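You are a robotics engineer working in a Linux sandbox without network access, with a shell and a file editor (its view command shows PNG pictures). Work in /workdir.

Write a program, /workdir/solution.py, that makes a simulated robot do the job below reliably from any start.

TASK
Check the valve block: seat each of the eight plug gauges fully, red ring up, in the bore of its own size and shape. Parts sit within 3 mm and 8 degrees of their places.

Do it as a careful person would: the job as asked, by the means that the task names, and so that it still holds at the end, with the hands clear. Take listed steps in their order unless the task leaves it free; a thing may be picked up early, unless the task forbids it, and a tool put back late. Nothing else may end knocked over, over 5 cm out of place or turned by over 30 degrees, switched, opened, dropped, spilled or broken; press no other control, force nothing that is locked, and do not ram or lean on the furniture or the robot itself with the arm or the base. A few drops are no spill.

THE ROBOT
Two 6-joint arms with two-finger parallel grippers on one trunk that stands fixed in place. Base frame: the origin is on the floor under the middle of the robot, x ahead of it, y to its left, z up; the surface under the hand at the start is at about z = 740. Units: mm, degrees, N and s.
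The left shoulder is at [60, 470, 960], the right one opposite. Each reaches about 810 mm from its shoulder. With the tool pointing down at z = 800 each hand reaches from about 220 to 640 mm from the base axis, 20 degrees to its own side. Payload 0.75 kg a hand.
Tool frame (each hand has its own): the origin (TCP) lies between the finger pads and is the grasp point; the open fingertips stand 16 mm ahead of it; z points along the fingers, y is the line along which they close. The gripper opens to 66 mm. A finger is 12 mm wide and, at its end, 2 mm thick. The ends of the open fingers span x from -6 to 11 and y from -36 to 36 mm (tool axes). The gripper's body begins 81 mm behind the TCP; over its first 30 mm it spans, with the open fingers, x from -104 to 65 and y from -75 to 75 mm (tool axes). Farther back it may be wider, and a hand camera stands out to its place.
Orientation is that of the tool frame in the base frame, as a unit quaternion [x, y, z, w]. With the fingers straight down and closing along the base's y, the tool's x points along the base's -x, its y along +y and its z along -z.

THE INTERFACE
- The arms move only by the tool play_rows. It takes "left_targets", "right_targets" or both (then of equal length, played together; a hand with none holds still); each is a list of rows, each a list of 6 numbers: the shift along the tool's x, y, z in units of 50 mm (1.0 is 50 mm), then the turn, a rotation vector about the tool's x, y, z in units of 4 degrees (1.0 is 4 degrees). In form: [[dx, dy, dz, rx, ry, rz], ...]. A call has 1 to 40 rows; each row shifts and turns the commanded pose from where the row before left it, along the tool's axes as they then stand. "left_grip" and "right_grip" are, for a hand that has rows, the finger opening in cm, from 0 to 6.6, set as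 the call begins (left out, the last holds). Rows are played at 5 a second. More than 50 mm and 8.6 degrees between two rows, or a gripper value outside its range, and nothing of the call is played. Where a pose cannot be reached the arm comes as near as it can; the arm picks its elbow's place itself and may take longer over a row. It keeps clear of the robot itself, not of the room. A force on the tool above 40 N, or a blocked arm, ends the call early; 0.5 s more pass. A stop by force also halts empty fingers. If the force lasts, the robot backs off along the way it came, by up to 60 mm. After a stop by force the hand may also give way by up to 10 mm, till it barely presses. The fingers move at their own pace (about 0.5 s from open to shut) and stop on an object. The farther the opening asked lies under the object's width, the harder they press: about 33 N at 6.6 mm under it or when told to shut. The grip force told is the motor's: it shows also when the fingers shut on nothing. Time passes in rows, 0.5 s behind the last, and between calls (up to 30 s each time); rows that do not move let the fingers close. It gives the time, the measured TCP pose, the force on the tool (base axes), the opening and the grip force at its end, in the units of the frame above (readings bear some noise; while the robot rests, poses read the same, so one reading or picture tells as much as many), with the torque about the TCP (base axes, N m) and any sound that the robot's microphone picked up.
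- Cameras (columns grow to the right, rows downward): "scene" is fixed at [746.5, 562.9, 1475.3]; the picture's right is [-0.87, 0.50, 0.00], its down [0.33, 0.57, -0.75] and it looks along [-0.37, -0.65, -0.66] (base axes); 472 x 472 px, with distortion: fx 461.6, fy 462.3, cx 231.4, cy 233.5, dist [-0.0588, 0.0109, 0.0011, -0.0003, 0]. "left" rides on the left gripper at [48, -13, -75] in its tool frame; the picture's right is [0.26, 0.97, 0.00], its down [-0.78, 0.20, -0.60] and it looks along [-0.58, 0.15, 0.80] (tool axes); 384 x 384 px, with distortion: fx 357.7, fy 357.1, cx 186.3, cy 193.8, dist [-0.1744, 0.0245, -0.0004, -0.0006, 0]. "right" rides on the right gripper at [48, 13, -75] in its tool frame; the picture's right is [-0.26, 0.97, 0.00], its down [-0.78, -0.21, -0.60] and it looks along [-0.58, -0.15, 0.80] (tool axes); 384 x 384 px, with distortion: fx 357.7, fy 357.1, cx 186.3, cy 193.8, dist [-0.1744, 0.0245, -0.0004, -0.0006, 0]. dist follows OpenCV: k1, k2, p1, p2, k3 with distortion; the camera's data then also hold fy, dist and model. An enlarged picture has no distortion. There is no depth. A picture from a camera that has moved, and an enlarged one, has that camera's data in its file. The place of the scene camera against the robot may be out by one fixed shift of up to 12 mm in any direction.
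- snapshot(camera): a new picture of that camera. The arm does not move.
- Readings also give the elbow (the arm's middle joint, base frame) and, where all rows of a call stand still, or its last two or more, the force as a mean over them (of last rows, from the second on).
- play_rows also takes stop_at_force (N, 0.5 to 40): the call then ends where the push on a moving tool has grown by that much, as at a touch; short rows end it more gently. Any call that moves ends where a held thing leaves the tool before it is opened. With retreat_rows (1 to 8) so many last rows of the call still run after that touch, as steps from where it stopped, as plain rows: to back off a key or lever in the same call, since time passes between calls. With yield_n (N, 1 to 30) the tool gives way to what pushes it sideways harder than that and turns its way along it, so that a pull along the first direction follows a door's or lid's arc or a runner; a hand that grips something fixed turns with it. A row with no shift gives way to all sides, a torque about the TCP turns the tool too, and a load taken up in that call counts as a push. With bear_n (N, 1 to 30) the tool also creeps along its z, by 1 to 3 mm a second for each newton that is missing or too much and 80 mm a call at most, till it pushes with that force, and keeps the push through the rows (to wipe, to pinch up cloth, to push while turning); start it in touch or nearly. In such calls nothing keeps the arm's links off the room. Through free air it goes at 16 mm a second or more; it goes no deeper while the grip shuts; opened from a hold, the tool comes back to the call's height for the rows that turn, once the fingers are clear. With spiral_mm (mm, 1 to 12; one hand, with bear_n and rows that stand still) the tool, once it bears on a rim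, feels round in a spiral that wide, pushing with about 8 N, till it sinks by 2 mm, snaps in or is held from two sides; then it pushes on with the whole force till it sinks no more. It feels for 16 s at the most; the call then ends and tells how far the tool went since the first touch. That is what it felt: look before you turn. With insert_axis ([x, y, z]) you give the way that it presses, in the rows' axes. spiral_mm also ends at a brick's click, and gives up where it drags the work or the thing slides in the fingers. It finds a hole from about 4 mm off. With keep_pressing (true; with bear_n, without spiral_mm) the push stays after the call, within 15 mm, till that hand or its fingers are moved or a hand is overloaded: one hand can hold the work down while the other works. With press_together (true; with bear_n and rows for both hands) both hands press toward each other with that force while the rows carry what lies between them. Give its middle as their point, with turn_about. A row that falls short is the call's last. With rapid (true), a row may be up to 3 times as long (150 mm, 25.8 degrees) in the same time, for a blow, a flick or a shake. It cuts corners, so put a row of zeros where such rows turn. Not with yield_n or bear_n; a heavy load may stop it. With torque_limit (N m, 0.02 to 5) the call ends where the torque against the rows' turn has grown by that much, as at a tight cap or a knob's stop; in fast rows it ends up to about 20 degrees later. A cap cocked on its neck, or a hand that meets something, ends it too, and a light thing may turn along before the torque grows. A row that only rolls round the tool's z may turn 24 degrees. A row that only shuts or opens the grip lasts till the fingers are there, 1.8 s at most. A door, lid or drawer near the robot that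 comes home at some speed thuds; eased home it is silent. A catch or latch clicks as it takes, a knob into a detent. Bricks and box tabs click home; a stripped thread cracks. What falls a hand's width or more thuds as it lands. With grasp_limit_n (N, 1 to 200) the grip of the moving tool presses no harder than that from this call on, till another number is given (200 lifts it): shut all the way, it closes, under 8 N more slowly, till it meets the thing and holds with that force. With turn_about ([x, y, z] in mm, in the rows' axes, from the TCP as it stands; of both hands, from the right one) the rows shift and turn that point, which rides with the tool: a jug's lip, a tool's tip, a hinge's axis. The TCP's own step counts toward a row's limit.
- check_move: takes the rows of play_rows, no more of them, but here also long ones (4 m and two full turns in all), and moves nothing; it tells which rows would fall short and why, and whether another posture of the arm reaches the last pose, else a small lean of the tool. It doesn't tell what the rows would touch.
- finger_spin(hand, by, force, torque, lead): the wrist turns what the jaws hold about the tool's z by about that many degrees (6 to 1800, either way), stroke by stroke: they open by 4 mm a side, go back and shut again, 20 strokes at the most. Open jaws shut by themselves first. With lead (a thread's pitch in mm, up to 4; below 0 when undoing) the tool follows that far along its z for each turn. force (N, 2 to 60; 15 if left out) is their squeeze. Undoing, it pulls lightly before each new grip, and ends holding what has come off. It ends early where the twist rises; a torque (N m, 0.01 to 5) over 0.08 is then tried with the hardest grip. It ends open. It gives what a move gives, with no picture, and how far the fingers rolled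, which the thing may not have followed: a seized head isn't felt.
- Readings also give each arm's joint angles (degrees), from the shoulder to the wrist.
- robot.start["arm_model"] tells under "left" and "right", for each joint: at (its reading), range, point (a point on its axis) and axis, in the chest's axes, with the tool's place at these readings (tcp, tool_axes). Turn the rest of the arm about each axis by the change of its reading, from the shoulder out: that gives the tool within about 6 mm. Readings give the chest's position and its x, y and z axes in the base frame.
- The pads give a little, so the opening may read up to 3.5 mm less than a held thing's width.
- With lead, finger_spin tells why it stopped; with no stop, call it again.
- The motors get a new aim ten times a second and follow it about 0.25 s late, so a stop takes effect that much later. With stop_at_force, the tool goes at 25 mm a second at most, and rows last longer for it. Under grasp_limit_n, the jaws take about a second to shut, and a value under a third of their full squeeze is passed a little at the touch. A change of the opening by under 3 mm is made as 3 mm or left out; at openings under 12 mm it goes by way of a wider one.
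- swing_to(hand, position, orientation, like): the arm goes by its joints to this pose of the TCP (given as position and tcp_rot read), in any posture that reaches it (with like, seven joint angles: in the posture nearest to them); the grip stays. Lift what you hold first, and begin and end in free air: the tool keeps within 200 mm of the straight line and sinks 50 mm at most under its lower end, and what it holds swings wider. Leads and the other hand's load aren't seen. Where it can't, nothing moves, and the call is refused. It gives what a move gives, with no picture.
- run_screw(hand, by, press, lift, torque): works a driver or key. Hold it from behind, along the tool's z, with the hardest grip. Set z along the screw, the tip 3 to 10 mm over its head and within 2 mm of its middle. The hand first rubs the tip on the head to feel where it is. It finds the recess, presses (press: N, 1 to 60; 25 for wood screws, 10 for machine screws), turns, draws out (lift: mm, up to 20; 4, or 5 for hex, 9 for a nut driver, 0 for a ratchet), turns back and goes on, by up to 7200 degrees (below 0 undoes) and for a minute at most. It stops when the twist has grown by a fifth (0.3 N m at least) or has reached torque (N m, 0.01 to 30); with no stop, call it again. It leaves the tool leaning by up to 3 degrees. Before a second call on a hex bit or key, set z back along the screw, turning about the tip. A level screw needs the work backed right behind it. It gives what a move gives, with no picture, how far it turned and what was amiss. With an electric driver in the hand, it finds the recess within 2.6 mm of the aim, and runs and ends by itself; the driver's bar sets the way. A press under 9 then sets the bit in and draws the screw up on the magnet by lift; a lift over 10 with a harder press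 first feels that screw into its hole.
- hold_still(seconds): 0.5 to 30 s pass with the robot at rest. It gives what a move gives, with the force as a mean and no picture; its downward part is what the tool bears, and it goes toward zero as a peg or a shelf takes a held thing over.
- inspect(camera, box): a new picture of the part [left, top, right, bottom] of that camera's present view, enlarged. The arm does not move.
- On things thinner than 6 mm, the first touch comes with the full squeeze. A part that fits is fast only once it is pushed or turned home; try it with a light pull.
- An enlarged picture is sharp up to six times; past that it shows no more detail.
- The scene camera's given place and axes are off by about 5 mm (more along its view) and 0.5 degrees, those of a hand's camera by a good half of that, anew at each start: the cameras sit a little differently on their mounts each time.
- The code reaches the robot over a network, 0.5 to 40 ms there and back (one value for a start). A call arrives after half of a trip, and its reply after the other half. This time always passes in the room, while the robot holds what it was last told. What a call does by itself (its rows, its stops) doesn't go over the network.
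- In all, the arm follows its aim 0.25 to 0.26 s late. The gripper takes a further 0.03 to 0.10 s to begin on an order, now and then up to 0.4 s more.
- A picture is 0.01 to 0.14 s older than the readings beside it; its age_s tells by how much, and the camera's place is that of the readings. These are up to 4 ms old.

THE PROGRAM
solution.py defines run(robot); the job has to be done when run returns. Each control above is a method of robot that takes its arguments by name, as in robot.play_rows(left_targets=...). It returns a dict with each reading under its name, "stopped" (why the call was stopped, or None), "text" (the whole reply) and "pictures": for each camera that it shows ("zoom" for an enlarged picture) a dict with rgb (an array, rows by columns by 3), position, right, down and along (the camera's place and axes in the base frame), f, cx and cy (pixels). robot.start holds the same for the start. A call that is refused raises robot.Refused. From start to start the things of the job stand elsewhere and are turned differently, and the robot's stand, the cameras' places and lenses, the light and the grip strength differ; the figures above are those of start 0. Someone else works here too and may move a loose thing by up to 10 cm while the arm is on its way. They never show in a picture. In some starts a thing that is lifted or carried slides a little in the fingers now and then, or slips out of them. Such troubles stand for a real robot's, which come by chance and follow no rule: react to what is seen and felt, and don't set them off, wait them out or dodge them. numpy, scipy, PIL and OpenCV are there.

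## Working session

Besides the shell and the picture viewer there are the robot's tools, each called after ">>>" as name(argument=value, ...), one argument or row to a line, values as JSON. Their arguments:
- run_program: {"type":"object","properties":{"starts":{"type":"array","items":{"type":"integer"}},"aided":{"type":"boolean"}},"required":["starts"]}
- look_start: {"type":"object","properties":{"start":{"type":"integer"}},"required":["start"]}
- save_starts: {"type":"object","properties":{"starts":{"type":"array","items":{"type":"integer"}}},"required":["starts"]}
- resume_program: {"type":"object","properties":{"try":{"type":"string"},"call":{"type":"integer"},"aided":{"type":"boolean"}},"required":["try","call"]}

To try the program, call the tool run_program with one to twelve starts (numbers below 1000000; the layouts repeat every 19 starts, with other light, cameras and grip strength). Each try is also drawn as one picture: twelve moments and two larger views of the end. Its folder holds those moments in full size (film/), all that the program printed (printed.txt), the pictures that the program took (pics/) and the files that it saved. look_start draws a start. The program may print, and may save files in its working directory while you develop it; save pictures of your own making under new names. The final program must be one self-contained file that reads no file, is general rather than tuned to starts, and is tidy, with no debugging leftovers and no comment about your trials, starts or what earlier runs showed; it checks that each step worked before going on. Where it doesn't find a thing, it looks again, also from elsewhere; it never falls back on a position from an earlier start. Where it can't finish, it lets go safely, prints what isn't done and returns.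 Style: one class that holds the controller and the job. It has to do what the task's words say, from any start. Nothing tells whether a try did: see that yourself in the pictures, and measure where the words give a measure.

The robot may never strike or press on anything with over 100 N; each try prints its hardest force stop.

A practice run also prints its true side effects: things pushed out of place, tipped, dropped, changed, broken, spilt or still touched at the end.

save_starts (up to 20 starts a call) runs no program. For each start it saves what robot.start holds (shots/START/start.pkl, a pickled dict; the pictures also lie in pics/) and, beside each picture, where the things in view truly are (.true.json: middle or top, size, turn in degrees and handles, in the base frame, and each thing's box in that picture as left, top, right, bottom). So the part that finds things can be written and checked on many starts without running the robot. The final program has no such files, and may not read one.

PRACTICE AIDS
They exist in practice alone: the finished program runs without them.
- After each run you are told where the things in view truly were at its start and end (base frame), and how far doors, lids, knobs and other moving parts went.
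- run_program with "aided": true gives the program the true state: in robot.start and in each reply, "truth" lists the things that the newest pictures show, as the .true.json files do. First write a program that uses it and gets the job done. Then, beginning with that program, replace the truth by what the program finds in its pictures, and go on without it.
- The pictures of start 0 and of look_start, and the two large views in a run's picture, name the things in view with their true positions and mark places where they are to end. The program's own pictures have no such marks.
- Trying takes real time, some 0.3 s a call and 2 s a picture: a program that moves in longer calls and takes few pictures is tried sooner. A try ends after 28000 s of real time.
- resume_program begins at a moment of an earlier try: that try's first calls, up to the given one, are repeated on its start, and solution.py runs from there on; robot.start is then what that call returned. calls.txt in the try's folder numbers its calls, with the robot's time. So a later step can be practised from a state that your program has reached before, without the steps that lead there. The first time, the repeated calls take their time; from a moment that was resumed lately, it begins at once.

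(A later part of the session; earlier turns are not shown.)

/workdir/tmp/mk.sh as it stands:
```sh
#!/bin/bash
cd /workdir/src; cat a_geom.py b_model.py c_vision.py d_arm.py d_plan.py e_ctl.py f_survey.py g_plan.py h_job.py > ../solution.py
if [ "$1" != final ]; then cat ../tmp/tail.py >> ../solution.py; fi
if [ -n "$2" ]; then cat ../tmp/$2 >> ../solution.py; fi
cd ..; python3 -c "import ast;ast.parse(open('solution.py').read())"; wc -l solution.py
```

View /workdir/runs/054_start82/film.png

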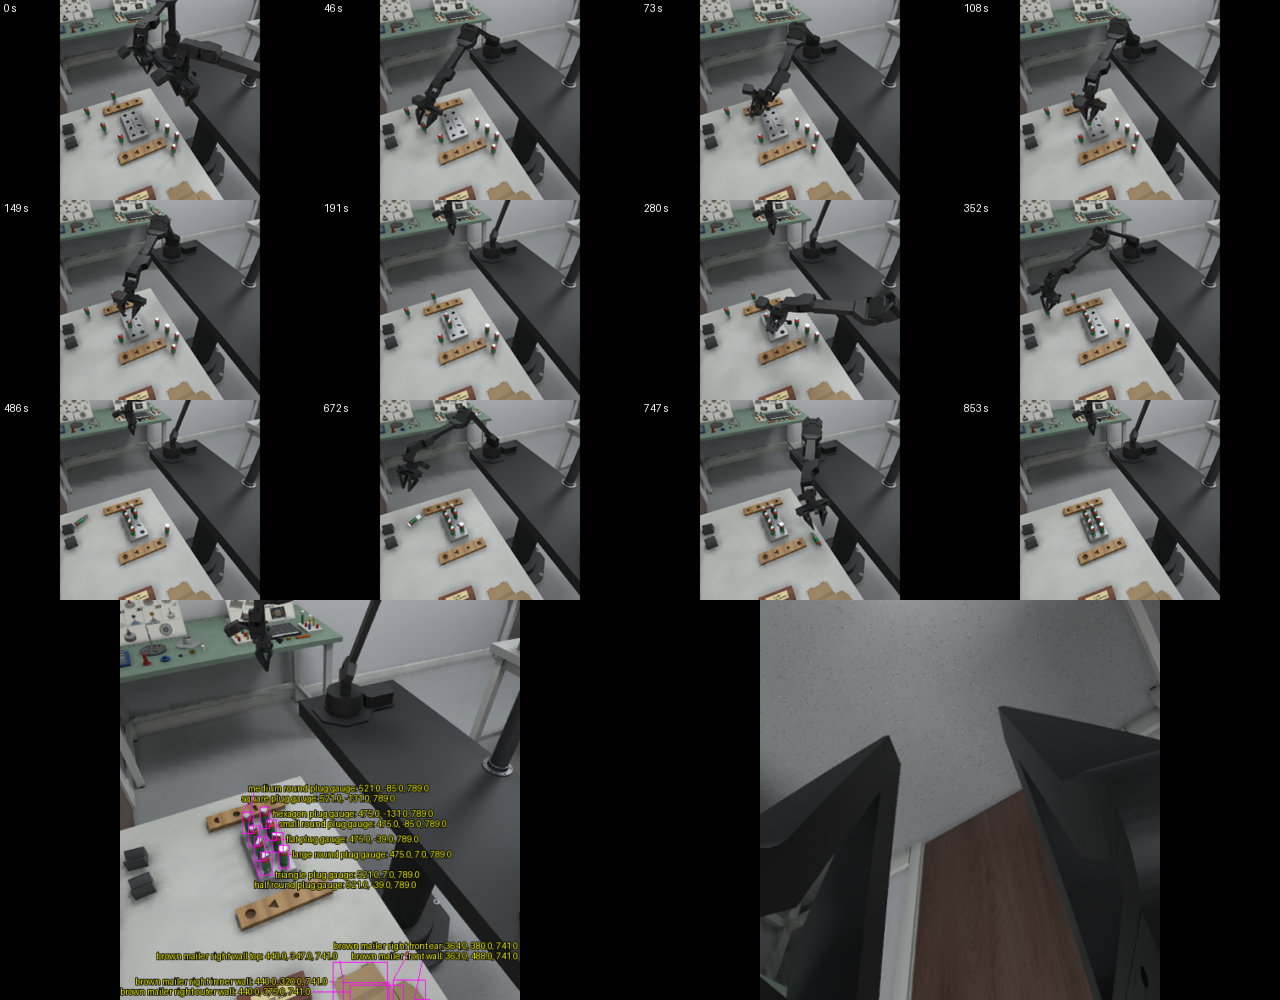

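```bash
cd /workdir; tmp/mk.sh final; cp solution.py tmp/final_a.py; cp -r src tmp/src_v7; grep -n "open(\|pickle\|truth\|imwrite\|import " solution.py; tail -25 solution.py
```

```text
1598 solution.py
7:from types import SimpleNamespace as Record
9:import cv2
10:import numpy as np
11:from scipy.optimize import linear_sum_assignment
12:from scipy.spatial.transform import Rotation

    def repeat(self, step, limit):
        """Go on with a step until it tells that it is through, with a recovery after each setback."""
        failures = 0
        for _ in range(limit):
            try:
                if self.recover() if failures else step():
                    return
                failures = 0
            except (RuntimeError, self.robot.Refused) as setback:
                print("Looking again:", setback)
                self.setbacks, failures = self.setbacks + 1, failures + 1
                if failures > 4:
                    return

    def run(self):
        self.repeat(self.begin, 6)
        self.repeat(self.advance, 100)
        self.repeat(self.finish, 5)
        missing = [kind for kind in BORES if kind not in self.filled()]
        print("Not seated: " + ", ".join(missing) if missing else "All eight gauges are seated.")


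def run(robot):
    GaugeJob(robot).run()
```

>>> run_program(
  starts=[86,87,88,89,90,91,92,93,94,95],
)

```text
start 86: the program ran to its end; ended at 499 s after 512 calls; force stops 0; side effects: none; picture: runs/055_start86/film.png
truly, at the start (base frame, mm): square plug gauge middle [464.0, 103.0, 781.0], turned 14.0 degrees; small round plug gauge middle [298.0, -111.0, 781.0], turned 150.0 degrees; triangle plug gauge middle [564.0, -160.0, 781.0], turned -151.0 degrees; large round plug gauge middle [308.0, -5.0, 781.0], turned -23.0 degrees; medium round plug gauge middle [395.0, -315.0, 781.0], turned 163.0 degrees; flat plug gauge middle [531.0, -75.0, 781.0], turned 76.0 degrees; hexagon plug gauge middle [346.0, -146.0, 781.0], turned 76.0 degrees; half round plug gauge middle [633.0, -289.0, 781.0], turned -164.0 degrees; gauge holder middle [458.0, 43.0, 748.0], turned -90.0 degrees; gauge holder middle [458.0, -267.0, 748.0], turned -90.0 degrees; valve block middle [448.0, -112.0, 753.0], turned -90.0 degrees; brown mailer right inner wall middle [390.0, 270.0, 741.0], turned to 0.0 degrees (shut 90.0, open 0.0); brown mailer right wall top middle [390.0, 297.0, 741.0], turned to 0.0 degrees (shut 90.0, open 0.0); gauge block case middle [553.0, 228.0, 752.0], turned -4.0 degrees; brown mailer right outer wall middle [390.0, 325.0, 741.0], turned to -0.0 degrees (shut 90.0, open 0.0); brown mailer right front ear middle [314.0, 330.0, 741.0], turned to -0.0 degrees (shut 90.0, open 0.0)
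truly, at the end (base frame, mm): square plug gauge middle [471.0, -181.0, 789.0], turned -60.0 degrees; small round plug gauge middle [425.0, -135.0, 789.0], turned 129.0 degrees; triangle plug gauge middle [471.0, -43.0, 789.0], turned -170.0 degrees; large round plug gauge middle [425.0, -43.0, 789.0], turned -28.0 degrees; medium round plug gauge middle [471.0, -135.0, 789.0], turned 117.0 degrees; flat plug gauge middle [425.0, -89.0, 789.0], turned 145.0 degrees; hexagon plug gauge middle [425.0, -181.0, 789.0], turned -70.0 degrees; half round plug gauge middle [471.0, -89.0, 789.0], turned 55.0 degrees; brown mailer front wall middle [313.0, 438.0, 741.0], turned to 0.0 degrees (shut 90.0, open 0.0); brown mailer middle [390.0, 438.0, 741.0], turned -90.0 degrees; brown mailer back wall middle [467.0, 438.0, 741.0], turned to -0.0 degrees (shut 90.0, open 0.0); brown mailer right front ear middle [314.0, 330.0, 741.0], turned to -0.0 degrees (shut 90.0, open 0.0); brown mailer right outer wall middle [390.0, 325.0, 741.0], turned to -0.0 degrees (shut 90.0, open 0.0); brown mailer lid middle [542.0, 438.0, 741.0], turned to -0.0 degrees (shut 90.0, open 0.0); brown mailer right wall top middle [390.0, 297.0, 741.0], turned to 0.0 degrees (shut 90.0, open 0.0); brown mailer right back ear middle [466.0, 330.0, 741.0], turned to 0.0 degrees (shut 90.0, open 0.0)
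truly, parts that move: brown mailer right inner wall turns from 90 (shut) to 0 (open) degrees: 0 at the start, 0 to 0 on the way, 0 at the end; brown mailer right wall top turns from 90 (shut) to 0 (open) degrees: 0 at the start, 0 to 0 on the way, 0 at the end; brown mailer right outer wall turns from 90 (shut) to 0 (open) degrees: -0 at the start, -0 to -0 on the way, -0 at the end; brown mailer right front ear turns from 90 (shut) to 0 (open) degrees: -0 at the start, -0 to -0 on the way, -0 at the end; brown mailer front wall turns from 90 (shut) to 0 (open) degrees: 0 at the start, 0 to 0 on the way, 0 at the end; brown mailer back wall turns from 90 (shut) to 0 (open) degrees: -0 at the start, -0 to -0 on the way, -0 at the end; brown mailer lid turns from 90 (shut) to 0 (open) degrees: -0 at the start, -0 to -0 on the way, -0 at the end; brown mailer right back ear turns from 90 (shut) to 0 (open) degrees: 0 at the start, 0 to 0 on the way, 0 at the end
All eight gauges are seated.

start 87: the program ran to its end; ended at 524 s after 575 calls; force stops 0; side effects: none; picture: runs/055_start87/film.png
truly, at the start (base frame, mm): square plug gauge middle [353.0, -228.0, 781.0], turned -133.0 degrees; small round plug gauge middle [293.0, -108.0, 781.0], turned 131.0 degrees; triangle plug gauge middle [315.0, 62.0, 781.0], turned -66.0 degrees; large round plug gauge middle [433.0, 114.0, 781.0], turned 108.0 degrees; medium round plug gauge middle [295.0, -311.0, 781.0], turned 18.0 degrees; flat plug gauge middle [570.0, -189.0, 781.0], turned 34.0 degrees; hexagon plug gauge middle [678.0, -284.0, 781.0], turned 152.0 degrees; half round plug gauge middle [356.0, -173.0, 781.0], turned -177.0 degrees; gauge holder middle [458.0, -7.0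, 748.0], turned -90.0 degrees; gauge holder middle [458.0, -317.0, 748.0], turned -90.0 degrees; valve block middle [448.0, -162.0, 753.0], turned -90.0 degrees; brown mailer right inner wall middle [390.0, 220.0, 741.0], turned to 0.0 degrees (shut 90.0, open 0.0); brown mailer right wall top middle [390.0, 247.0, 741.0], turned to 0.0 degrees (shut 90.0, open 0.0); brown mailer right outer wall middle [390.0, 275.0, 741.0], turned to -0.0 degrees (shut 90.0, open 0.0); gauge block case middle [553.0, 178.0, 752.0], turned -4.0 degrees
truly, at the end (base frame, mm): square plug gauge middle [471.0, -231.0, 789.0], turned 30.0 degrees; small round plug gauge middle [425.0, -185.0, 789.0], turned 117.0 degrees; triangle plug gauge middle [471.0, -93.0, 789.0], turned -50.0 degrees; large round plug gauge middle [425.0, -93.0, 789.0], turned 89.0 degrees; medium round plug gauge middle [471.0, -185.0, 789.0], turned 8.0 degrees; flat plug gauge middle [425.0, -139.0, 789.0], turned -35.0 degrees; hexagon plug gauge middle [425.0, -231.0, 789.0], turned 170.0 degrees; half round plug gauge middle [471.0, -139.0, 789.0], turned 55.0 degrees; gauge holder middle [458.0, -317.0, 748.0], turned -90.0 degrees; brown mailer lid middle [542.0, 388.0, 741.0], turned to -0.0 degrees (shut 90.0, open 0.0); brown mailer right outer wall middle [390.0, 275.0, 741.0], turned to -0.0 degrees (shut 90.0, open 0.0); brown mailer right wall top middle [390.0, 247.0, 741.0], turned to 0.0 degrees (shut 90.0, open 0.0)
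truly, parts that move: brown mailer right inner wall turns from 90 (shut) to 0 (open) degrees: 0 at the start, 0 to 0 on the way, 0 at the end; brown mailer right wall top turns from 90 (shut) to 0 (open) degrees: 0 at the start, 0 to 0 on the way, 0 at the end; brown mailer right outer wall turns from 90 (shut) to 0 (open) degrees: -0 at the start, -0 to -0 on the way, -0 at the end; brown mailer lid turns from 90 (shut) to 0 (open) degrees: -0 at the start, -0 to -0 on the way, -0 at the end; brown mailer tuck flap turns from 90 (shut) to 0 (open) degrees: -0 at the start, -0 to -0 on the way, -0 at the end; brown mailer right lid wing turns from 90 (shut) to 0 (open) degrees: 0 at the start, 0 to 0 on the way, 0 at the end; brown mailer right back ear turns from 90 (shut) to 0 (open) degrees: 0 at the start, 0 to 0 on the way, 0 at the end; brown mailer back wall turns from 90 (shut) to 0 (open) degrees: -0 at the start, -0 to -0 on the way, -0 at the end
Looking again: the right arm was stopped: stopped in row 7 (right hand): the held thing left the tool; the commanded pose is now the measured one
Looking again: the gauge has left the fingers
All eight gauges are seated.

start 88: the program ran to its end; ended at 471 s after 489 calls; force stops 0; side effects: none; picture: runs/055_start88/film.png
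truly, at the start (base frame, mm): square plug gauge middle [371.0, 258.0, 781.0], turned 59.0 degrees; small round plug gauge middle [550.0, -14.0, 781.0], turned 92.0 degrees; triangle plug gauge middle [340.0, 6.0, 781.0], turned 82.0 degrees; large round plug gauge middle [591.0, 297.0, 781.0], turned 173.0 degrees; medium round plug gauge middle [616.0, 94.0, 781.0], turned -29.0 degrees; flat plug gauge middle [610.0, 38.0, 781.0], turned -81.0 degrees; hexagon plug gauge middle [325.0, -47.0, 781.0], turned 47.0 degrees; half round plug gauge middle [303.0, 147.0, 781.0], turned -123.0 degrees; gauge holder middle [458.0, 193.0, 748.0], turned -90.0 degrees; valve block middle [448.0, 38.0, 753.0], turned -90.0 degrees; brown mailer right inner wall middle [390.0, 420.0, 741.0], turned to 0.0 degrees (shut 90.0, open 0.0); brown mailer right wall top middle [390.0, 447.0, 741.0], turned to 0.0 degrees (shut 90.0, open 0.0); gauge block case middle [553.0, 378.0, 752.0], turned -4.0 degrees; gauge holder middle [458.0, -117.0, 748.0], turned -90.0 degrees; brown mailer right outer wall middle [390.0, 475.0, 741.0], turned to -0.0 degrees (shut 90.0, open 0.0); brown mailer right front ear middle [314.0, 480.0, 741.0], turned to -0.0 degrees (shut 90.0, open 0.0)
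truly, at the end (base frame, mm): square plug gauge middle [471.0, -31.0, 789.0], turned -60.0 degrees; small round plug gauge middle [425.0, 15.0, 789.0], turned 112.0 degrees; triangle plug gauge middle [471.0, 107.0, 789.0], turned 70.0 degrees; large round plug gauge middle [425.0, 107.0, 789.0], turned 145.0 degrees; medium round plug gauge middle [471.0, 15.0, 789.0], turned -41.0 degrees; flat plug gauge middle [425.0, 61.0, 789.0], turned 145.0 degrees; hexagon plug gauge middle [425.0, -31.0, 789.0], turned 50.0 degrees; half round plug gauge middle [471.0, 61.0, 789.0], turned 55.0 degrees; brown mailer front wall middle [313.0, 588.0, 741.0], turned to 0.0 degrees (shut 90.0, open 0.0); brown mailer middle [390.0, 588.0, 741.0], turned -90.0 degrees; brown mailer right front ear middle [314.0, 480.0, 741.0], turned to -0.0 degrees (shut 90.0, open 0.0); brown mailer left front ear middle [314.0, 696.0, 741.0], turned to -0.0 degrees (shut 90.0, open 0.0); brown mailer right outer wall middle [390.0, 475.0, 741.0], turned to -0.0 degrees (shut 90.0, open 0.0); brown mailer left outer wall middle [390.0, 701.0, 741.0], turned to -0.0 degrees (shut 90.0, open 0.0); brown mailer back wall middle [467.0, 588.0, 741.0], turned to -0.0 degrees (shut 90.0, open 0.0); brown mailer right wall top middle [390.0, 447.0, 741.0], turned to 0.0 degrees (shut 90.0, open 0.0)
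truly, parts that move: brown mailer right inner wall turns from 90 (shut) to 0 (open) degrees: 0 at the start, 0 to 0 on the way, 0 at the end; brown mailer right wall top turns from 90 (shut) to 0 (open) degrees: 0 at the start, 0 to 0 on the way, 0 at the end; brown mailer right outer wall turns from 90 (shut) to 0 (open) degrees: -0 at the start, -0 to -0 on the way, -0 at the end; brown mailer right front ear turns from 90 (shut) to 0 (open) degrees: -0 at the start, -0 to -0 on the way, -0 at the end; brown mailer front wall turns from 90 (shut) to 0 (open) degrees: 0 at the start, 0 to 0 on the way, 0 at the end; brown mailer left front ear turns from 90 (shut) to 0 (open) degrees: -0 at the start, -0 to -0 on the way, -0 at the end; brown mailer back wall turns from 90 (shut) to 0 (open) degrees: -0 at the start, -0 to -0 on the way, -0 at the end; brown mailer left outer wall turns from 90 (shut) to 0 (open) degrees: -0 at the start, -0 to -0 on the way, -0 at the end
All eight gauges are seated.

start 89: the program ran to its end; ended at 471 s after 479 calls; force stops 0; side effects: none; picture: runs/055_start89/film.png
truly, at the start (base frame, mm): square plug gauge middle [559.0, 232.0, 781.0], turned 133.0 degrees; small round plug gauge middle [359.0, -81.0, 781.0], turned 8.0 degrees; triangle plug gauge middle [341.0, -24.0, 781.0], turned 95.0 degrees; large round plug gauge middle [621.0, -152.0, 781.0], turned -97.0 degrees; medium round plug gauge middle [614.0, -214.0, 781.0], turned -46.0 degrees; flat plug gauge middle [614.0, -103.0, 781.0], turned 136.0 degrees; hexagon plug gauge middle [398.0, -236.0, 781.0], turned -103.0 degrees; half round plug gauge middle [298.0, -210.0, 781.0], turned -100.0 degrees; gauge holder middle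 [458.0, 143.0, 748.0], turned -90.0 degrees; valve block middle [448.0, -12.0, 753.0], turned -90.0 degrees; gauge holder middle [458.0, -167.0, 748.0], turned -90.0 degrees; brown mailer right inner wall middle [390.0, 370.0, 741.0], turned to 0.0 degrees (shut 90.0, open 0.0); brown mailer right wall top middle [390.0, 397.0, 741.0], turned to 0.0 degrees (shut 90.0, open 0.0); gauge block case middle [553.0, 328.0, 752.0], turned -4.0 degrees; brown mailer right front ear middle [314.0, 430.0, 741.0], turned to -0.0 degrees (shut 90.0, open 0.0); brown mailer right outer wall middle [390.0, 425.0, 741.0], turned to -0.0 degrees (shut 90.0, open 0.0)
truly, at the end (base frame, mm): square plug gauge middle [471.0, -81.0, 789.0], turned -150.0 degrees; small round plug gauge middle [425.0, -35.0, 789.0], turned 3.0 degrees; triangle plug gauge middle [471.0, 57.0, 789.0], turned 70.0 degrees; large round plug gauge middle [425.0, 57.0, 789.0], turned -85.0 degrees; medium round plug gauge middle [471.0, -35.0, 789.0], turned -26.0 degrees; flat plug gauge middle [425.0, 11.0, 789.0], turned 145.0 degrees; hexagon plug gauge middle [425.0, -81.0, 789.0], turned 50.0 degrees; half round plug gauge middle [471.0, 11.0, 789.0], turned 55.0 degrees; brown mailer front wall middle [313.0, 538.0, 741.0], turned to 0.0 degrees (shut 90.0, open 0.0); brown mailer left front ear middle [314.0, 646.0, 741.0], turned to -0.0 degrees (shut 90.0, open 0.0); brown mailer middle [390.0, 538.0, 741.0], turned -90.0 degrees; brown mailer left outer wall middle [390.0, 651.0, 741.0], turned to -0.0 degrees (shut 90.0, open 0.0); brown mailer right front ear middle [314.0, 430.0, 741.0], turned to -0.0 degrees (shut 90.0, open 0.0); brown mailer left wall top middle [390.0, 679.0, 741.0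], turned to 0.0 degrees (shut 90.0, open 0.0); brown mailer right outer wall middle [390.0, 425.0, 741.0], turned to -0.0 degrees (shut 90.0, open 0.0); brown mailer left inner wall middle [390.0, 706.0, 741.0], turned to 0.0 degrees (shut 90.0, open 0.0)
truly, parts that move: brown mailer right inner wall turns from 90 (shut) to 0 (open) degrees: 0 at the start, 0 to 0 on the way, 0 at the end; brown mailer right wall top turns from 90 (shut) to 0 (open) degrees: 0 at the start, 0 to 0 on the way, 0 at the end; brown mailer right front ear turns from 90 (shut) to 0 (open) degrees: -0 at the start, -0 to -0 on the way, -0 at the end; brown mailer right outer wall turns from 90 (shut) to 0 (open) degrees: -0 at the start, -0 to -0 on the way, -0 at the end; brown mailer front wall turns from 90 (shut) to 0 (open) degrees: 0 at the start, 0 to 0 on the way, 0 at the end; brown mailer left front ear turns from 90 (shut) to 0 (open) degrees: -0 at the start, -0 to -0 on the way, -0 at the end; brown mailer left outer wall turns from 90 (shut) to 0 (open) degrees: -0 at the start, -0 to -0 on the way, -0 at the end; brown mailer left wall top turns from 90 (shut) to 0 (open) degrees: 0 at the start, 0 to 0 on the way, 0 at the end
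All eight gauges are seated.

start 90: the program ran to its end; ended at 524 s after 558 calls; force stops 0; side effects: none; picture: runs/055_start90/film.png
truly, at the start (base frame, mm): square plug gauge middle [281.0, -90.0, 781.0], turned 97.0 degrees; small round plug gauge middle [348.0, 234.0, 781.0], turned -174.0 degrees; triangle plug gauge middle [610.0, 131.0, 781.0], turned 39.0 degrees; large round plug gauge middle [489.0, -13.0, 781.0], turned -174.0 degrees; medium round plug gauge middle [281.0, 16.0, 781.0], turned 41.0 degrees; flat plug gauge middle [618.0, -64.0, 781.0], turned -161.0 degrees; hexagon plug gauge middle [269.0, -226.0, 781.0], turned -147.0 degrees; half round plug gauge middle [561.0, 47.0, 781.0], turned 60.0 degrees; gauge holder middle [408.0, -167.0, 748.0], turned -90.0 degrees; valve block middle [398.0, -12.0, 753.0], turned -90.0 degrees; gauge holder middle [408.0, 143.0, 748.0], turned -90.0 degrees; brown mailer right inner wall middle [340.0, 370.0, 741.0], turned to 0.0 degrees (shut 90.0, open 0.0); vee block middle [713.0, -122.0, 757.0], turned -97.0 degrees
truly, at the end (base frame, mm): square plug gauge middle [421.0, -81.0, 789.0], turned -60.0 degrees; small round plug gauge middle [375.0, -35.0, 789.0], turned 180.0 degrees; triangle plug gauge middle [421.0, 57.0, 789.0], turned -49.0 degrees; large round plug gauge middle [375.0, 57.0, 789.0], turned -158.0 degrees; medium round plug gauge middle [421.0, -35.0, 789.0], turned 29.0 degrees; flat plug gauge middle [375.0, 11.0, 789.0], turned -35.0 degrees; hexagon plug gauge middle [375.0, -81.0, 789.0], turned -10.0 degrees; half round plug gauge middle [421.0, 11.0, 789.0], turned 55.0 degrees; brown mailer middle [340.0, 538.0, 741.0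], turned -90.0 degrees; brown mailer right front ear middle [264.0, 431.0, 741.0], turned to -0.0 degrees (shut 90.0, open 0.0); brown mailer right outer wall middle [340.0, 425.0, 741.0], turned to -0.0 degrees (shut 90.0, open 0.0); brown mailer right wall top middle [340.0, 397.0, 741.0], turned to 0.0 degrees (shut 90.0, open 0.0); brown mailer lid middle [492.0, 538.0, 741.0], turned to -0.0 degrees (shut 90.0, open 0.0); brown mailer right inner wall middle [340.0, 370.0, 741.0], turned to 0.0 degrees (shut 90.0, open 0.0); brown mailer right lid wing middle [493.0, 444.0, 741.0], turned to 0.0 degrees (shut 90.0, open 0.0); brown mailer tuck flap middle [564.0, 538.0, 741.0], turned to -0.0 degrees (shut 90.0, open 0.0)
truly, parts that move: brown mailer right inner wall turns from 90 (shut) to 0 (open) degrees: 0 at the start, 0 to 0 on the way, 0 at the end; brown mailer right front ear turns from 90 (shut) to 0 (open) degrees: -0 at the start, -0 to -0 on the way, -0 at the end; brown mailer right outer wall turns from 90 (shut) to 0 (open) degrees: -0 at the start, -0 to -0 on the way, -0 at the end; brown mailer right wall top turns from 90 (shut) to 0 (open) degrees: 0 at the start, 0 to 0 on the way, 0 at the end; brown mailer lid turns from 90 (shut) to 0 (open) degrees: -0 at the start, -0 to -0 on the way, -0 at the end; brown mailer right lid wing turns from 90 (shut) to 0 (open) degrees: 0 at the start, 0 to 0 on the way, 0 at the end; brown mailer tuck flap turns from 90 (shut) to 0 (open) degrees: -0 at the start, -0 to -0 on the way, -0 at the end; brown mailer right back ear turns from 90 (shut) to 0 (open) degrees: 0 at the start, 0 to 0 on the way, 0 at the end
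All eight gauges are seated.

start 91: the program ran to its end; ended at 435 s after 481 calls; force stops 0; side effects: none; picture: runs/055_start91/film.png
truly, at the start (base frame, mm): square plug gauge middle [545.0, 161.0, 781.0], turned -93.0 degrees; small round plug gauge middle [625.0, 190.0, 781.0], turned 82.0 degrees; triangle plug gauge middle [325.0, 2.0, 781.0], turned -72.0 degrees; large round plug gauge middle [350.0, 141.0, 781.0], turned -178.0 degrees; medium round plug gauge middle [347.0, 58.0, 781.0], turned -31.0 degrees; flat plug gauge middle [291.0, -67.0, 781.0], turned -121.0 degrees; hexagon plug gauge middle [640.0, 120.0, 781.0], turned 100.0 degrees; half round plug gauge middle [500.0, -122.0, 781.0], turned -66.0 degrees; gauge holder middle [458.0, -67.0, 748.0], turned -90.0 degrees; gauge holder middle [458.0, 243.0, 748.0], turned -90.0 degrees; valve block middle [448.0, 88.0, 753.0], turned -90.0 degrees; brown mailer right inner wall middle [390.0, 470.0, 741.0], turned to 0.0 degrees (shut 90.0, open 0.0); gauge block case middle [553.0, 428.0, 752.0], turned -4.0 degrees; brown mailer right wall top middle [390.0, 497.0, 741.0], turned to 0.0 degrees (shut 90.0, open 0.0); brown mailer right outer wall middle [390.0, 525.0, 741.0], turned to -0.0 degrees (shut 90.0, open 0.0); brown mailer right front ear middle [314.0, 530.0, 741.0], turned to -0.0 degrees (shut 90.0, open 0.0)
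truly, at the end (base frame, mm): square plug gauge middle [471.0, 19.0, 789.0], turned -150.0 degrees; small round plug gauge middle [425.0, 65.0, 789.0], turned 44.0 degrees; triangle plug gauge middle [471.0, 157.0, 789.0], turned -50.0 degrees; large round plug gauge middle [425.0, 157.0, 789.0], turned -173.0 degrees; medium round plug gauge middle [471.0, 65.0, 789.0], turned -21.0 degrees; flat plug gauge middle [425.0, 111.0, 789.0], turned -35.0 degrees; hexagon plug gauge middle [425.0, 19.0, 789.0], turned 110.0 degrees; half round plug gauge middle [471.0, 111.0, 789.0], turned 55.0 degrees; brown mailer right front ear middle [314.0, 530.0, 741.0], turned to -0.0 degrees (shut 90.0, open 0.0); brown mailer right outer wall middle [390.0, 525.0, 741.0], turned to -0.0 degrees (shut 90.0, open 0.0); brown mailer right wall top middle [390.0, 497.0, 741.0], turned to 0.0 degrees (shut 90.0, open 0.0); brown mailer middle [390.0, 638.0, 741.0], turned -90.0 degrees; brown mailer right inner wall middle [390.0, 470.0, 741.0], turned to 0.0 degrees (shut 90.0, open 0.0); brown mailer right back ear middle [466.0, 530.0, 741.0], turned to 0.0 degrees (shut 90.0, open 0.0); brown mailer back wall middle [467.0, 638.0, 741.0], turned to -0.0 degrees (shut 90.0, open 0.0); brown mailer right lid wing middle [544.0, 543.0, 741.0], turned to 0.0 degrees (shut 90.0, open 0.0)
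truly, parts that move: brown mailer right inner wall turns from 90 (shut) to 0 (open) degrees: 0 at the start, 0 to 0 on the way, 0 at the end; brown mailer right wall top turns from 90 (shut) to 0 (open) degrees: 0 at the start, 0 to 0 on the way, 0 at the end; brown mailer right outer wall turns from 90 (shut) to 0 (open) degrees: -0 at the start, -0 to -0 on the way, -0 at the end; brown mailer right front ear turns from 90 (shut) to 0 (open) degrees: -0 at the start, -0 to -0 on the way, -0 at the end; brown mailer right back ear turns from 90 (shut) to 0 (open) degrees: 0 at the start, 0 to 0 on the way, 0 at the end; brown mailer back wall turns from 90 (shut) to 0 (open) degrees: -0 at the start, -0 to -0 on the way, -0 at the end; brown mailer right lid wing turns from 90 (shut) to 0 (open) degrees: 0 at the start, 0 to 0 on the way, 0 at the end
All eight gauges are seated.

start 92: the program ran to its end; ended at 654 s after 677 calls; force stops 0; side effects: none; picture: runs/055_start92/film.png
truly, at the start (base frame, mm): square plug gauge middle [286.0, 273.0, 781.0], turned -125.0 degrees; small round plug gauge middle [533.0, 346.0, 781.0], turned -65.0 degrees; triangle plug gauge middle [598.0, 91.0, 781.0], turned -58.0 degrees; large round plug gauge middle [530.0, 148.0, 781.0], turned 25.0 degrees; medium round plug gauge middle [367.0, -124.0, 781.0], turned 117.0 degrees; flat plug gauge middle [330.0, 53.0, 781.0], turned -134.0 degrees; hexagon plug gauge middle [644.0, 179.0, 781.0], turned -79.0 degrees; half round plug gauge middle [626.0, 31.0, 781.0], turned 62.0 degrees; gauge holder middle [458.0, 243.0, 748.0], turned -90.0 degrees; valve block middle [448.0, 88.0, 753.0], turned -90.0 degrees; brown mailer right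 inner wall middle [390.0, 470.0, 741.0], turned to 0.0 degrees (shut 90.0, open 0.0); gauge block case middle [553.0, 428.0, 752.0], turned -4.0 degrees; brown mailer right wall top middle [390.0, 497.0, 741.0], turned to 0.0 degrees (shut 90.0, open 0.0); brown mailer right outer wall middle [390.0, 525.0, 741.0], turned to -0.0 degrees (shut 90.0, open 0.0); brown mailer right front ear middle [314.0, 531.0, 741.0], turned to -0.0 degrees (shut 90.0, open 0.0); brown mailer right back ear middle [465.0, 531.0, 741.0], turned to 0.0 degrees (shut 90.0, open 0.0)
truly, at the end (base frame, mm): square plug gauge middle [471.0, 19.0, 789.0], turned 120.0 degrees; small round plug gauge middle [425.0, 65.0, 789.0], turned -113.0 degrees; triangle plug gauge middle [471.0, 157.0, 789.0], turned -50.0 degrees; large round plug gauge middle [425.0, 157.0, 789.0], turned 17.0 degrees; medium round plug gauge middle [471.0, 65.0, 789.0], turned 133.0 degrees; flat plug gauge middle [425.0, 111.0, 789.0], turned -35.0 degrees; hexagon plug gauge middle [425.0, 19.0, 789.0], turned -70.0 degrees; half round plug gauge middle [471.0, 111.0, 789.0], turned 55.0 degrees; brown mailer right front ear middle [314.0, 531.0, 741.0], turned to -0.0 degrees (shut 90.0, open 0.0); brown mailer front wall middle [313.0, 638.0, 741.0], turned to 0.0 degrees (shut 90.0, open 0.0); brown mailer right outer wall middle [390.0, 525.0, 741.0], turned to -0.0 degrees (shut 90.0, open 0.0); brown mailer right wall top middle [390.0, 497.0, 741.0], turned to 0.0 degrees (shut 90.0, open 0.0); brown mailer middle [390.0, 638.0, 741.0], turned -90.0 degrees; brown mailer right inner wall middle [390.0, 470.0, 741.0], turned to 0.0 degrees (shut 90.0, open 0.0); brown mailer right back ear middle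 [465.0, 531.0, 741.0], turned to 0.0 degrees (shut 90.0, open 0.0); brown mailer back wall middle [467.0, 638.0, 741.0], turned to -0.0 degrees (shut 90.0, open 0.0)
truly, parts that move: brown mailer right inner wall turns from 90 (shut) to 0 (open) degrees: 0 at the start, 0 to 0 on the way, 0 at the end; brown mailer right wall top turns from 90 (shut) to 0 (open) degrees: 0 at the start, 0 to 0 on the way, 0 at the end; brown mailer right outer wall turns from 90 (shut) to 0 (open) degrees: -0 at the start, -0 to -0 on the way, -0 at the end; brown mailer right front ear turns from 90 (shut) to 0 (open) degrees: -0 at the start, -0 to -0 on the way, -0 at the end; brown mailer right back ear turns from 90 (shut) to 0 (open) degrees: 0 at the start, 0 to 0 on the way, 0 at the end; brown mailer front wall turns from 90 (shut) to 0 (open) degrees: 0 at the start, 0 to 0 on the way, 0 at the end; brown mailer back wall turns from 90 (shut) to 0 (open) degrees: -0 at the start, -0 to -0 on the way, -0 at the end; brown mailer right lid wing turns from 90 (shut) to 0 (open) degrees: 0 at the start, 0 to 0 on the way, 0 at the end
Looking again: a gauge isn't where it was
Looking again: a gauge isn't where it was
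Looking again: a gauge isn't where it was
All eight gauges are seated.

start 93: the program ran to its end; ended at 493 s after 545 calls; force stops 0; side effects: none; picture: runs/055_start93/film.png
truly, at the start (base frame, mm): square plug gauge middle [389.0, -207.0, 781.0], turned -71.0 degrees; small round plug gauge middle [694.0, -130.0, 781.0], turned -159.0 degrees; triangle plug gauge middle [666.0, -181.0, 781.0], turned 152.0 degrees; large round plug gauge middle [368.0, -81.0, 781.0], turned 76.0 degrees; medium round plug gauge middle [368.0, -133.0, 781.0], turned -89.0 degrees; flat plug gauge middle [610.0, -184.0, 781.0], turned 146.0 degrees; hexagon plug gauge middle [415.0, -44.0, 781.0], turned -14.0 degrees; half round plug gauge middle [611.0, -123.0, 781.0], turned -178.0 degrees; gauge holder middle [508.0, -267.0, 748.0], turned -90.0 degrees; gauge holder middle [508.0, 43.0, 748.0], turned -90.0 degrees; valve block middle [498.0, -112.0, 753.0], turned -90.0 degrees; brown mailer right inner wall middle [440.0, 270.0, 741.0], turned to 0.0 degrees (shut 90.0, open 0.0); brown mailer right wall top middle [440.0, 297.0, 741.0], turned to 0.0 degrees (shut 90.0, open 0.0); brown mailer right outer wall middle [440.0, 325.0, 741.0], turned to -0.0 degrees (shut 90.0, open 0.0); gauge block case middle [603.0, 228.0, 752.0], turned -4.0 degrees; brown mailer right back ear middle [516.0, 330.0, 741.0], turned to 0.0 degrees (shut 90.0, open 0.0)
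truly, at the end (base frame, mm): square plug gauge middle [521.0, -181.0, 789.0], turned -60.0 degrees; small round plug gauge middle [475.0, -135.0, 789.0], turned -142.0 degrees; triangle plug gauge middle [521.0, -43.0, 789.0], turned -170.0 degrees; large round plug gauge middle [475.0, -43.0, 789.0], turned 76.0 degrees; medium round plug gauge middle [521.0, -135.0, 789.0], turned -105.0 degrees; flat plug gauge middle [475.0, -89.0, 789.0], turned 145.0 degrees; hexagon plug gauge middle [475.0, -181.0, 789.0], turned 50.0 degrees; half round plug gauge middle [521.0, -89.0, 789.0], turned 54.0 degrees; brown mailer right outer wall middle [440.0, 325.0, 741.0], turned to -0.0 degrees (shut 90.0, open 0.0); brown mailer right wall top middle [440.0, 297.0, 741.0], turned to 0.0 degrees (shut 90.0, open 0.0); brown mailer lid middle [592.0, 438.0, 741.0], turned to -0.0 degrees (shut 90.0, open 0.0); brown mailer right back ear middle [516.0, 330.0, 741.0], turned to 0.0 degrees (shut 90.0, open 0.0); brown mailer right inner wall middle [440.0, 270.0, 741.0], turned to 0.0 degrees (shut 90.0, open 0.0); gauge holder middle [508.0, -267.0, 748.0], turned -90.0 degrees
truly, parts that move: brown mailer right inner wall turns from 90 (shut) to 0 (open) degrees: 0 at the start, 0 to 0 on the way, 0 at the end; brown mailer right wall top turns from 90 (shut) to 0 (open) degrees: 0 at the start, 0 to 0 on the way, 0 at the end; brown mailer right outer wall turns from 90 (shut) to 0 (open) degrees: -0 at the start, -0 to -0 on the way, -0 at the end; brown mailer right back ear turns from 90 (shut) to 0 (open) degrees: 0 at the start, 0 to 0 on the way, 0 at the end; brown mailer lid turns from 90 (shut) to 0 (open) degrees: -0 at the start, -0 to -0 on the way,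 -0 at the end; brown mailer front wall turns from 90 (shut) to 0 (open) degrees: 0 at the start, 0 to 0 on the way, 0 at the end; brown mailer right front ear turns from 90 (shut) to 0 (open) degrees: -0 at the start, -0 to -0 on the way, -0 at the end
All eight gauges are seated.

start 94: the program ran to its end; ended at 534 s after 517 calls; force stops 0; side effects: none; picture: runs/055_start94/film.png
truly, at the start (base frame, mm): square plug gauge middle [472.0, 194.0, 781.0], turned -57.0 degrees; small round plug gauge middle [640.0, 25.0, 781.0], turned 45.0 degrees; triangle plug gauge middle [509.0, 1.0, 781.0], turned 177.0 degrees; large round plug gauge middle [574.0, 58.0, 781.0], turned -172.0 degrees; medium round plug gauge middle [265.0, -138.0, 781.0], turned -14.0 degrees; flat plug gauge middle [626.0, -165.0, 781.0], turned 158.0 degrees; hexagon plug gauge middle [508.0, -123.0, 781.0], turned -64.0 degrees; half round plug gauge middle [484.0, -59.0, 781.0], turned 50.0 degrees; gauge holder middle [408.0, 93.0, 748.0], turned -90.0 degrees; gauge holder middle [408.0, -217.0, 748.0], turned -90.0 degrees; valve block middle [398.0, -62.0, 753.0], turned -90.0 degrees; gauge block case middle [503.0, 278.0, 752.0], turned -4.0 degrees; brown mailer right inner wall middle [340.0, 320.0, 741.0], turned to 0.0 degrees (shut 90.0, open 0.0); brown mailer right wall top middle [340.0, 347.0, 741.0], turned to 0.0 degrees (shut 90.0, open 0.0); brown mailer right outer wall middle [340.0, 375.0, 741.0], turned to -0.0 degrees (shut 90.0, open 0.0); brown mailer right back ear middle [416.0, 381.0, 741.0], turned to 0.0 degrees (shut 90.0, open 0.0)
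truly, at the end (base frame, mm): square plug gauge middle [421.0, -131.0, 789.0], turned 30.0 degrees; small round plug gauge middle [375.0, -85.0, 789.0], turned 23.0 degrees; triangle plug gauge middle [421.0, 7.0, 789.0], turned -170.0 degrees; large round plug gauge middle [375.0, 7.0, 789.0], turned 164.0 degrees; medium round plug gauge middle [421.0, -85.0, 789.0], turned -13.0 degrees; flat plug gauge middle [375.0, -39.0, 789.0], turned 145.0 degrees; hexagon plug gauge middle [375.0, -131.0, 789.0], turned -71.0 degrees; half round plug gauge middle [421.0, -39.0, 789.0], turned 55.0 degrees; brown mailer front wall middle [263.0, 488.0, 741.0], turned to 0.0 degrees (shut 90.0, open 0.0); brown mailer middle [340.0, 488.0, 741.0], turned -90.0 degrees; brown mailer back wall middle [417.0, 488.0, 741.0], turned to -0.0 degrees (shut 90.0, open 0.0); brown mailer right front ear middle [264.0, 381.0, 741.0], turned to -0.0 degrees (shut 90.0, open 0.0); brown mailer right outer wall middle [340.0, 375.0, 741.0], turned to -0.0 degrees (shut 90.0, open 0.0); brown mailer lid middle [492.0, 488.0, 741.0], turned to -0.0 degrees (shut 90.0, open 0.0); brown mailer right back ear middle [416.0, 381.0, 741.0], turned to 0.0 degrees (shut 90.0, open 0.0); brown mailer right wall top middle [340.0, 347.0, 741.0], turned to 0.0 degrees (shut 90.0, open 0.0)
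truly, parts that move: brown mailer right inner wall turns from 90 (shut) to 0 (open) degrees: 0 at the start, 0 to 0 on the way, 0 at the end; brown mailer right wall top turns from 90 (shut) to 0 (open) degrees: 0 at the start, 0 to 0 on the way, 0 at the end; brown mailer right outer wall turns from 90 (shut) to 0 (open) degrees: -0 at the start, -0 to -0 on the way, -0 at the end; brown mailer right back ear turns from 90 (shut) to 0 (open) degrees: 0 at the start, 0 to 0 on the way, 0 at the end; brown mailer front wall turns from 90 (shut) to 0 (open) degrees: 0 at the start, 0 to 0 on the way, 0 at the end; brown mailer back wall turns from 90 (shut) to 0 (open) degrees: -0 at the start, -0 to -0 on the way, -0 at the end; brown mailer right front ear turns from 90 (shut) to 0 (open) degrees: -0 at the start, -0 to -0 on the way, -0 at the end; brown mailer lid turns from 90 (shut) to 0 (open) degrees: -0 at the start, -0 to -0 on the way, -0 at the end
All eight gauges are seated.

start 95: the program ran to its end; ended at 595 s after 641 calls; force stops 0; side effects: none; picture: runs/055_start95/film.png
truly, at the start (base frame, mm): square plug gauge middle [481.0, 199.0, 781.0], turned 107.0 degrees; small round plug gauge middle [662.0, -86.0, 781.0], turned -6.0 degrees; triangle plug gauge middle [362.0, -108.0, 781.0], turned -114.0 degrees; large round plug gauge middle [350.0, 11.0, 781.0], turned 89.0 degrees; medium round plug gauge middle [346.0, -159.0, 781.0], turned 128.0 degrees; flat plug gauge middle [398.0, -161.0, 781.0], turned 172.0 degrees; hexagon plug gauge middle [396.0, -34.0, 781.0], turned -2.0 degrees; half round plug gauge middle [713.0, -187.0, 781.0], turned -45.0 degrees; gauge holder middle [508.0, -217.0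, 748.0], turned -90.0 degrees; gauge holder middle [508.0, 93.0, 748.0], turned -90.0 degrees; valve block middle [498.0, -62.0, 753.0], turned -90.0 degrees; brown mailer right inner wall middle [440.0, 320.0, 741.0], turned to 0.0 degrees (shut 90.0, open 0.0); brown mailer right wall top middle [440.0, 347.0, 741.0], turned to 0.0 degrees (shut 90.0, open 0.0); brown mailer right front ear middle [364.0, 380.0, 741.0], turned to -0.0 degrees (shut 90.0, open 0.0); brown mailer right outer wall middle [440.0, 375.0, 741.0], turned to -0.0 degrees (shut 90.0, open 0.0); gauge block case middle [603.0, 278.0, 752.0], turned -4.0 degrees
truly, at the end (base frame, mm): square plug gauge middle [521.0, -131.0, 789.0], turned 30.0 degrees; small round plug gauge middle [475.0, -85.0, 789.0], turned -13.0 degrees; triangle plug gauge middle [521.0, 7.0, 789.0], turned -50.0 degrees; large round plug gauge middle [475.0, 7.0, 789.0], turned 106.0 degrees; medium round plug gauge middle [521.0, -85.0, 789.0], turned 119.0 degrees; flat plug gauge middle [475.0, -39.0, 789.0], turned -35.0 degrees; hexagon plug gauge middle [475.0, -131.0, 789.0], turned -10.0 degrees; half round plug gauge middle [521.0, -39.0, 789.0], turned 55.0 degrees; brown mailer front wall middle [363.0, 488.0, 741.0], turned to 0.0 degrees (shut 90.0, open 0.0); brown mailer middle [440.0, 488.0, 741.0], turned -90.0 degrees; brown mailer right front ear middle [364.0, 380.0, 741.0], turned to -0.0 degrees (shut 90.0, open 0.0); brown mailer back wall middle [517.0, 488.0, 741.0], turned to -0.0 degrees (shut 90.0, open 0.0); brown mailer right outer wall middle [440.0, 375.0, 741.0], turned to -0.0 degrees (shut 90.0, open 0.0)
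truly, parts that move: brown mailer right inner wall turns from 90 (shut) to 0 (open) degrees: 0 at the start, 0 to 0 on the way, 0 at the end; brown mailer right wall top turns from 90 (shut) to 0 (open) degrees: 0 at the start, 0 to 0 on the way, 0 at the end; brown mailer right front ear turns from 90 (shut) to 0 (open) degrees: -0 at the start, -0 to -0 on the way, -0 at the end; brown mailer right outer wall turns from 90 (shut) to 0 (open) degrees: -0 at the start, -0 to -0 on the way, -0 at the end; brown mailer front wall turns from 90 (shut) to 0 (open) degrees: 0 at the start, 0 to 0 on the way, 0 at the end; brown mailer back wall turns from 90 (shut) to 0 (open) degrees: -0 at the start, -0 to -0 on the way, -0 at the end; brown mailer right back ear turns from 90 (shut) to 0 (open) degrees: 0 at the start, 0 to 0 on the way, 0 at the end; brown mailer right lid wing turns from 90 (shut) to 0 (open) degrees: 0 at the start, 0 to 0 on the way, 0 at the end
All eight gauges are seated.
```

```bash
cd /workdir; ls runs/055_start92 runs/055_start92/film; ls runs/055_start92/pics | tail -8; ls runs/055_start92/pics | wc -l; head -c 1500 runs/055_start92/calls.txt
```

```text
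runs/055_start92:
calls.txt
film
film.png
pics
printed.txt
solution.py

runs/055_start92/film:
00_0s.png
01_31s.png
02_64s.png
03_99s.png
04_126s.png
05_160s.png
06_201s.png
07_250s.png
08_310s.png
09_434s.png
10_537s.png
11_654s.png
721_zoom.json
721_zoom.png
722_zoom.json
722_zoom.png
723_zoom.json
723_zoom.png
724_zoom.json
724_zoom.png
582
1 3.0 s play_rows
2 7.3 s play_rows
3 7.3 s inspect
4 8.2 s inspect
5 8.3 s inspect
6 8.6 s inspect
7 8.7 s inspect
8 8.9 s inspect
9 9.0 s inspect
10 9.2 s inspect
11 9.3 s inspect
12 9.5 s inspect
13 9.7 s inspect
14 9.9 s inspect
15 10.1 s inspect
16 10.3 s inspect
17 10.5 s inspect
18 10.7 s inspect
19 14.8 s play_rows
20 14.8 s inspect
21 14.8 s inspect
22 14.9 s inspect
23 14.9 s inspect
24 15.0 s inspect
25 15.0 s inspect
26 18.7 s play_rows
27 18.7 s inspect
28 20.7 s play_rows
29 20.7 s inspect
30 20.8 s inspect
31 23.0 s play_rows
32 23.0 s inspect
33 23.1 s inspect
34 23.3 s inspect
35 25.6 s play_rows
36 30.6 s play_rows
37 30.6 s inspect
38 30.7 s inspect
39 30.7 s inspect
40 30.8 s inspect
41 30.8 s inspect
42 30.8 s inspect
43 39.5 s play_rows
44 41.7 s play_rows
45 48.5 s play_rows
46 48.5 s inspect
47 50.0 s play_rows
48 50.0 s inspect
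49 51.0 s play_rows
50 51.0 s inspect
51 53.0 s play_rows
52 53.0 s inspect
53 54.9 s play_rows
54 57.4 s play_rows
55 57.4 s inspect
56 63.5 s play_rows
57 63.5 s inspect
58 63.6 s inspect
59 63.6 s inspect
60 63.7 s inspect
61 66.6 s play_rows
62 66.6 s inspect
63 68.0 s play_rows
64 68.8 s swing_to
65 69.6 s swing_to
66 70.3 s swing_to
67 71.3 s hold_still
68 71.4 s inspect
69 71.4 s inspect
70 71.5 s inspect
71 71.5 s inspect
72 71.5 s inspect
73 72.5 s swing_to
74 73.3 s swing_to
75 74.1 s swing_to
76 75.1 s hold_still
77 75.9 s swing_to
78 76.7 s swing_to
79 77.5 s swing_to
80 78.5 s hold_still
81 79.3 s swing_to
82 80.1 
```

View /workdir/runs/055_start92/film.png

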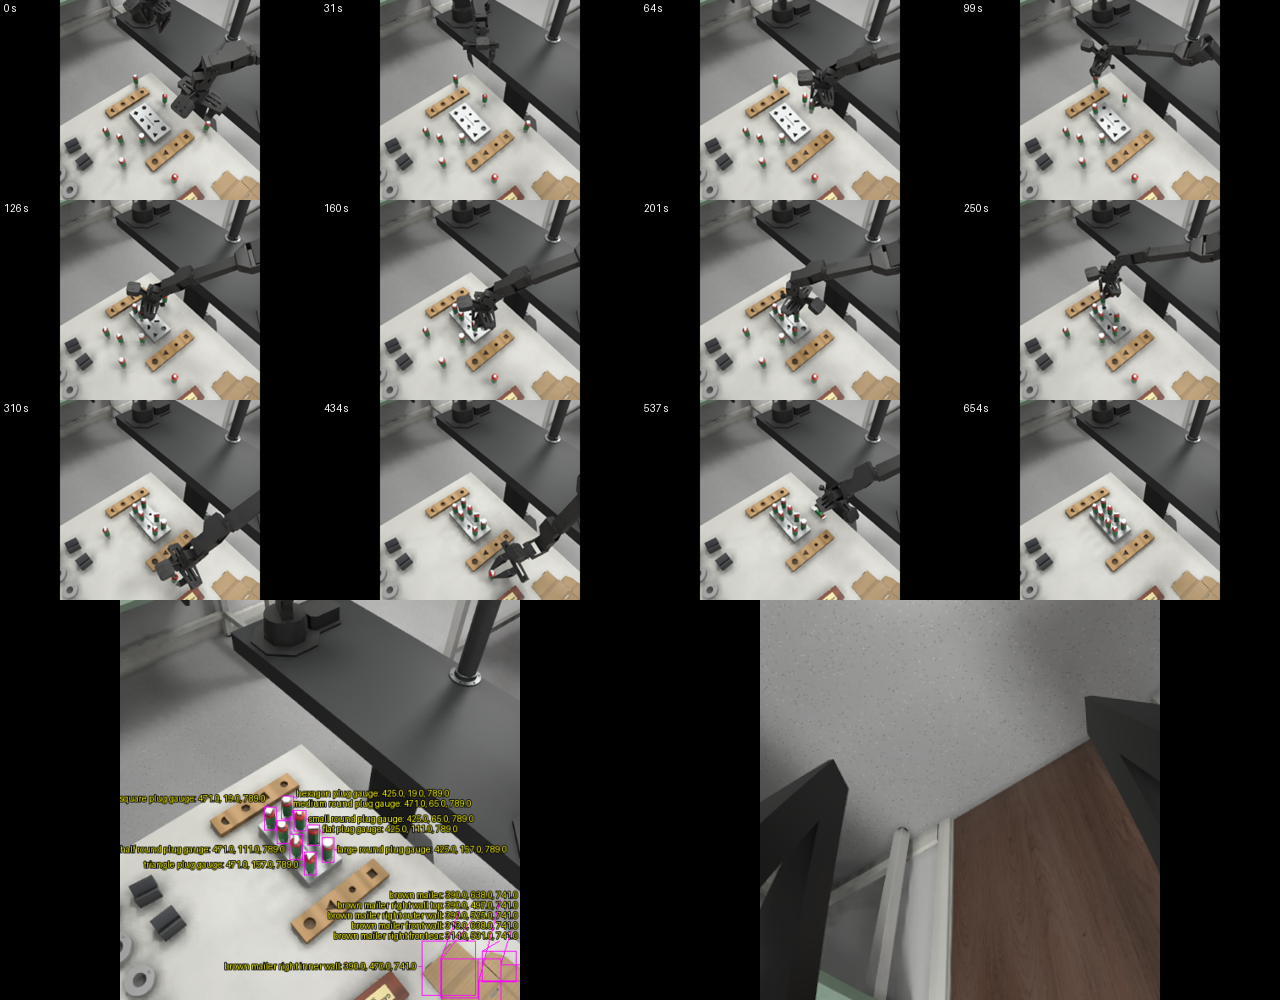

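```bash
cd /workdir; tmp/mk.sh dev
```

```text
1688 solution.py
```

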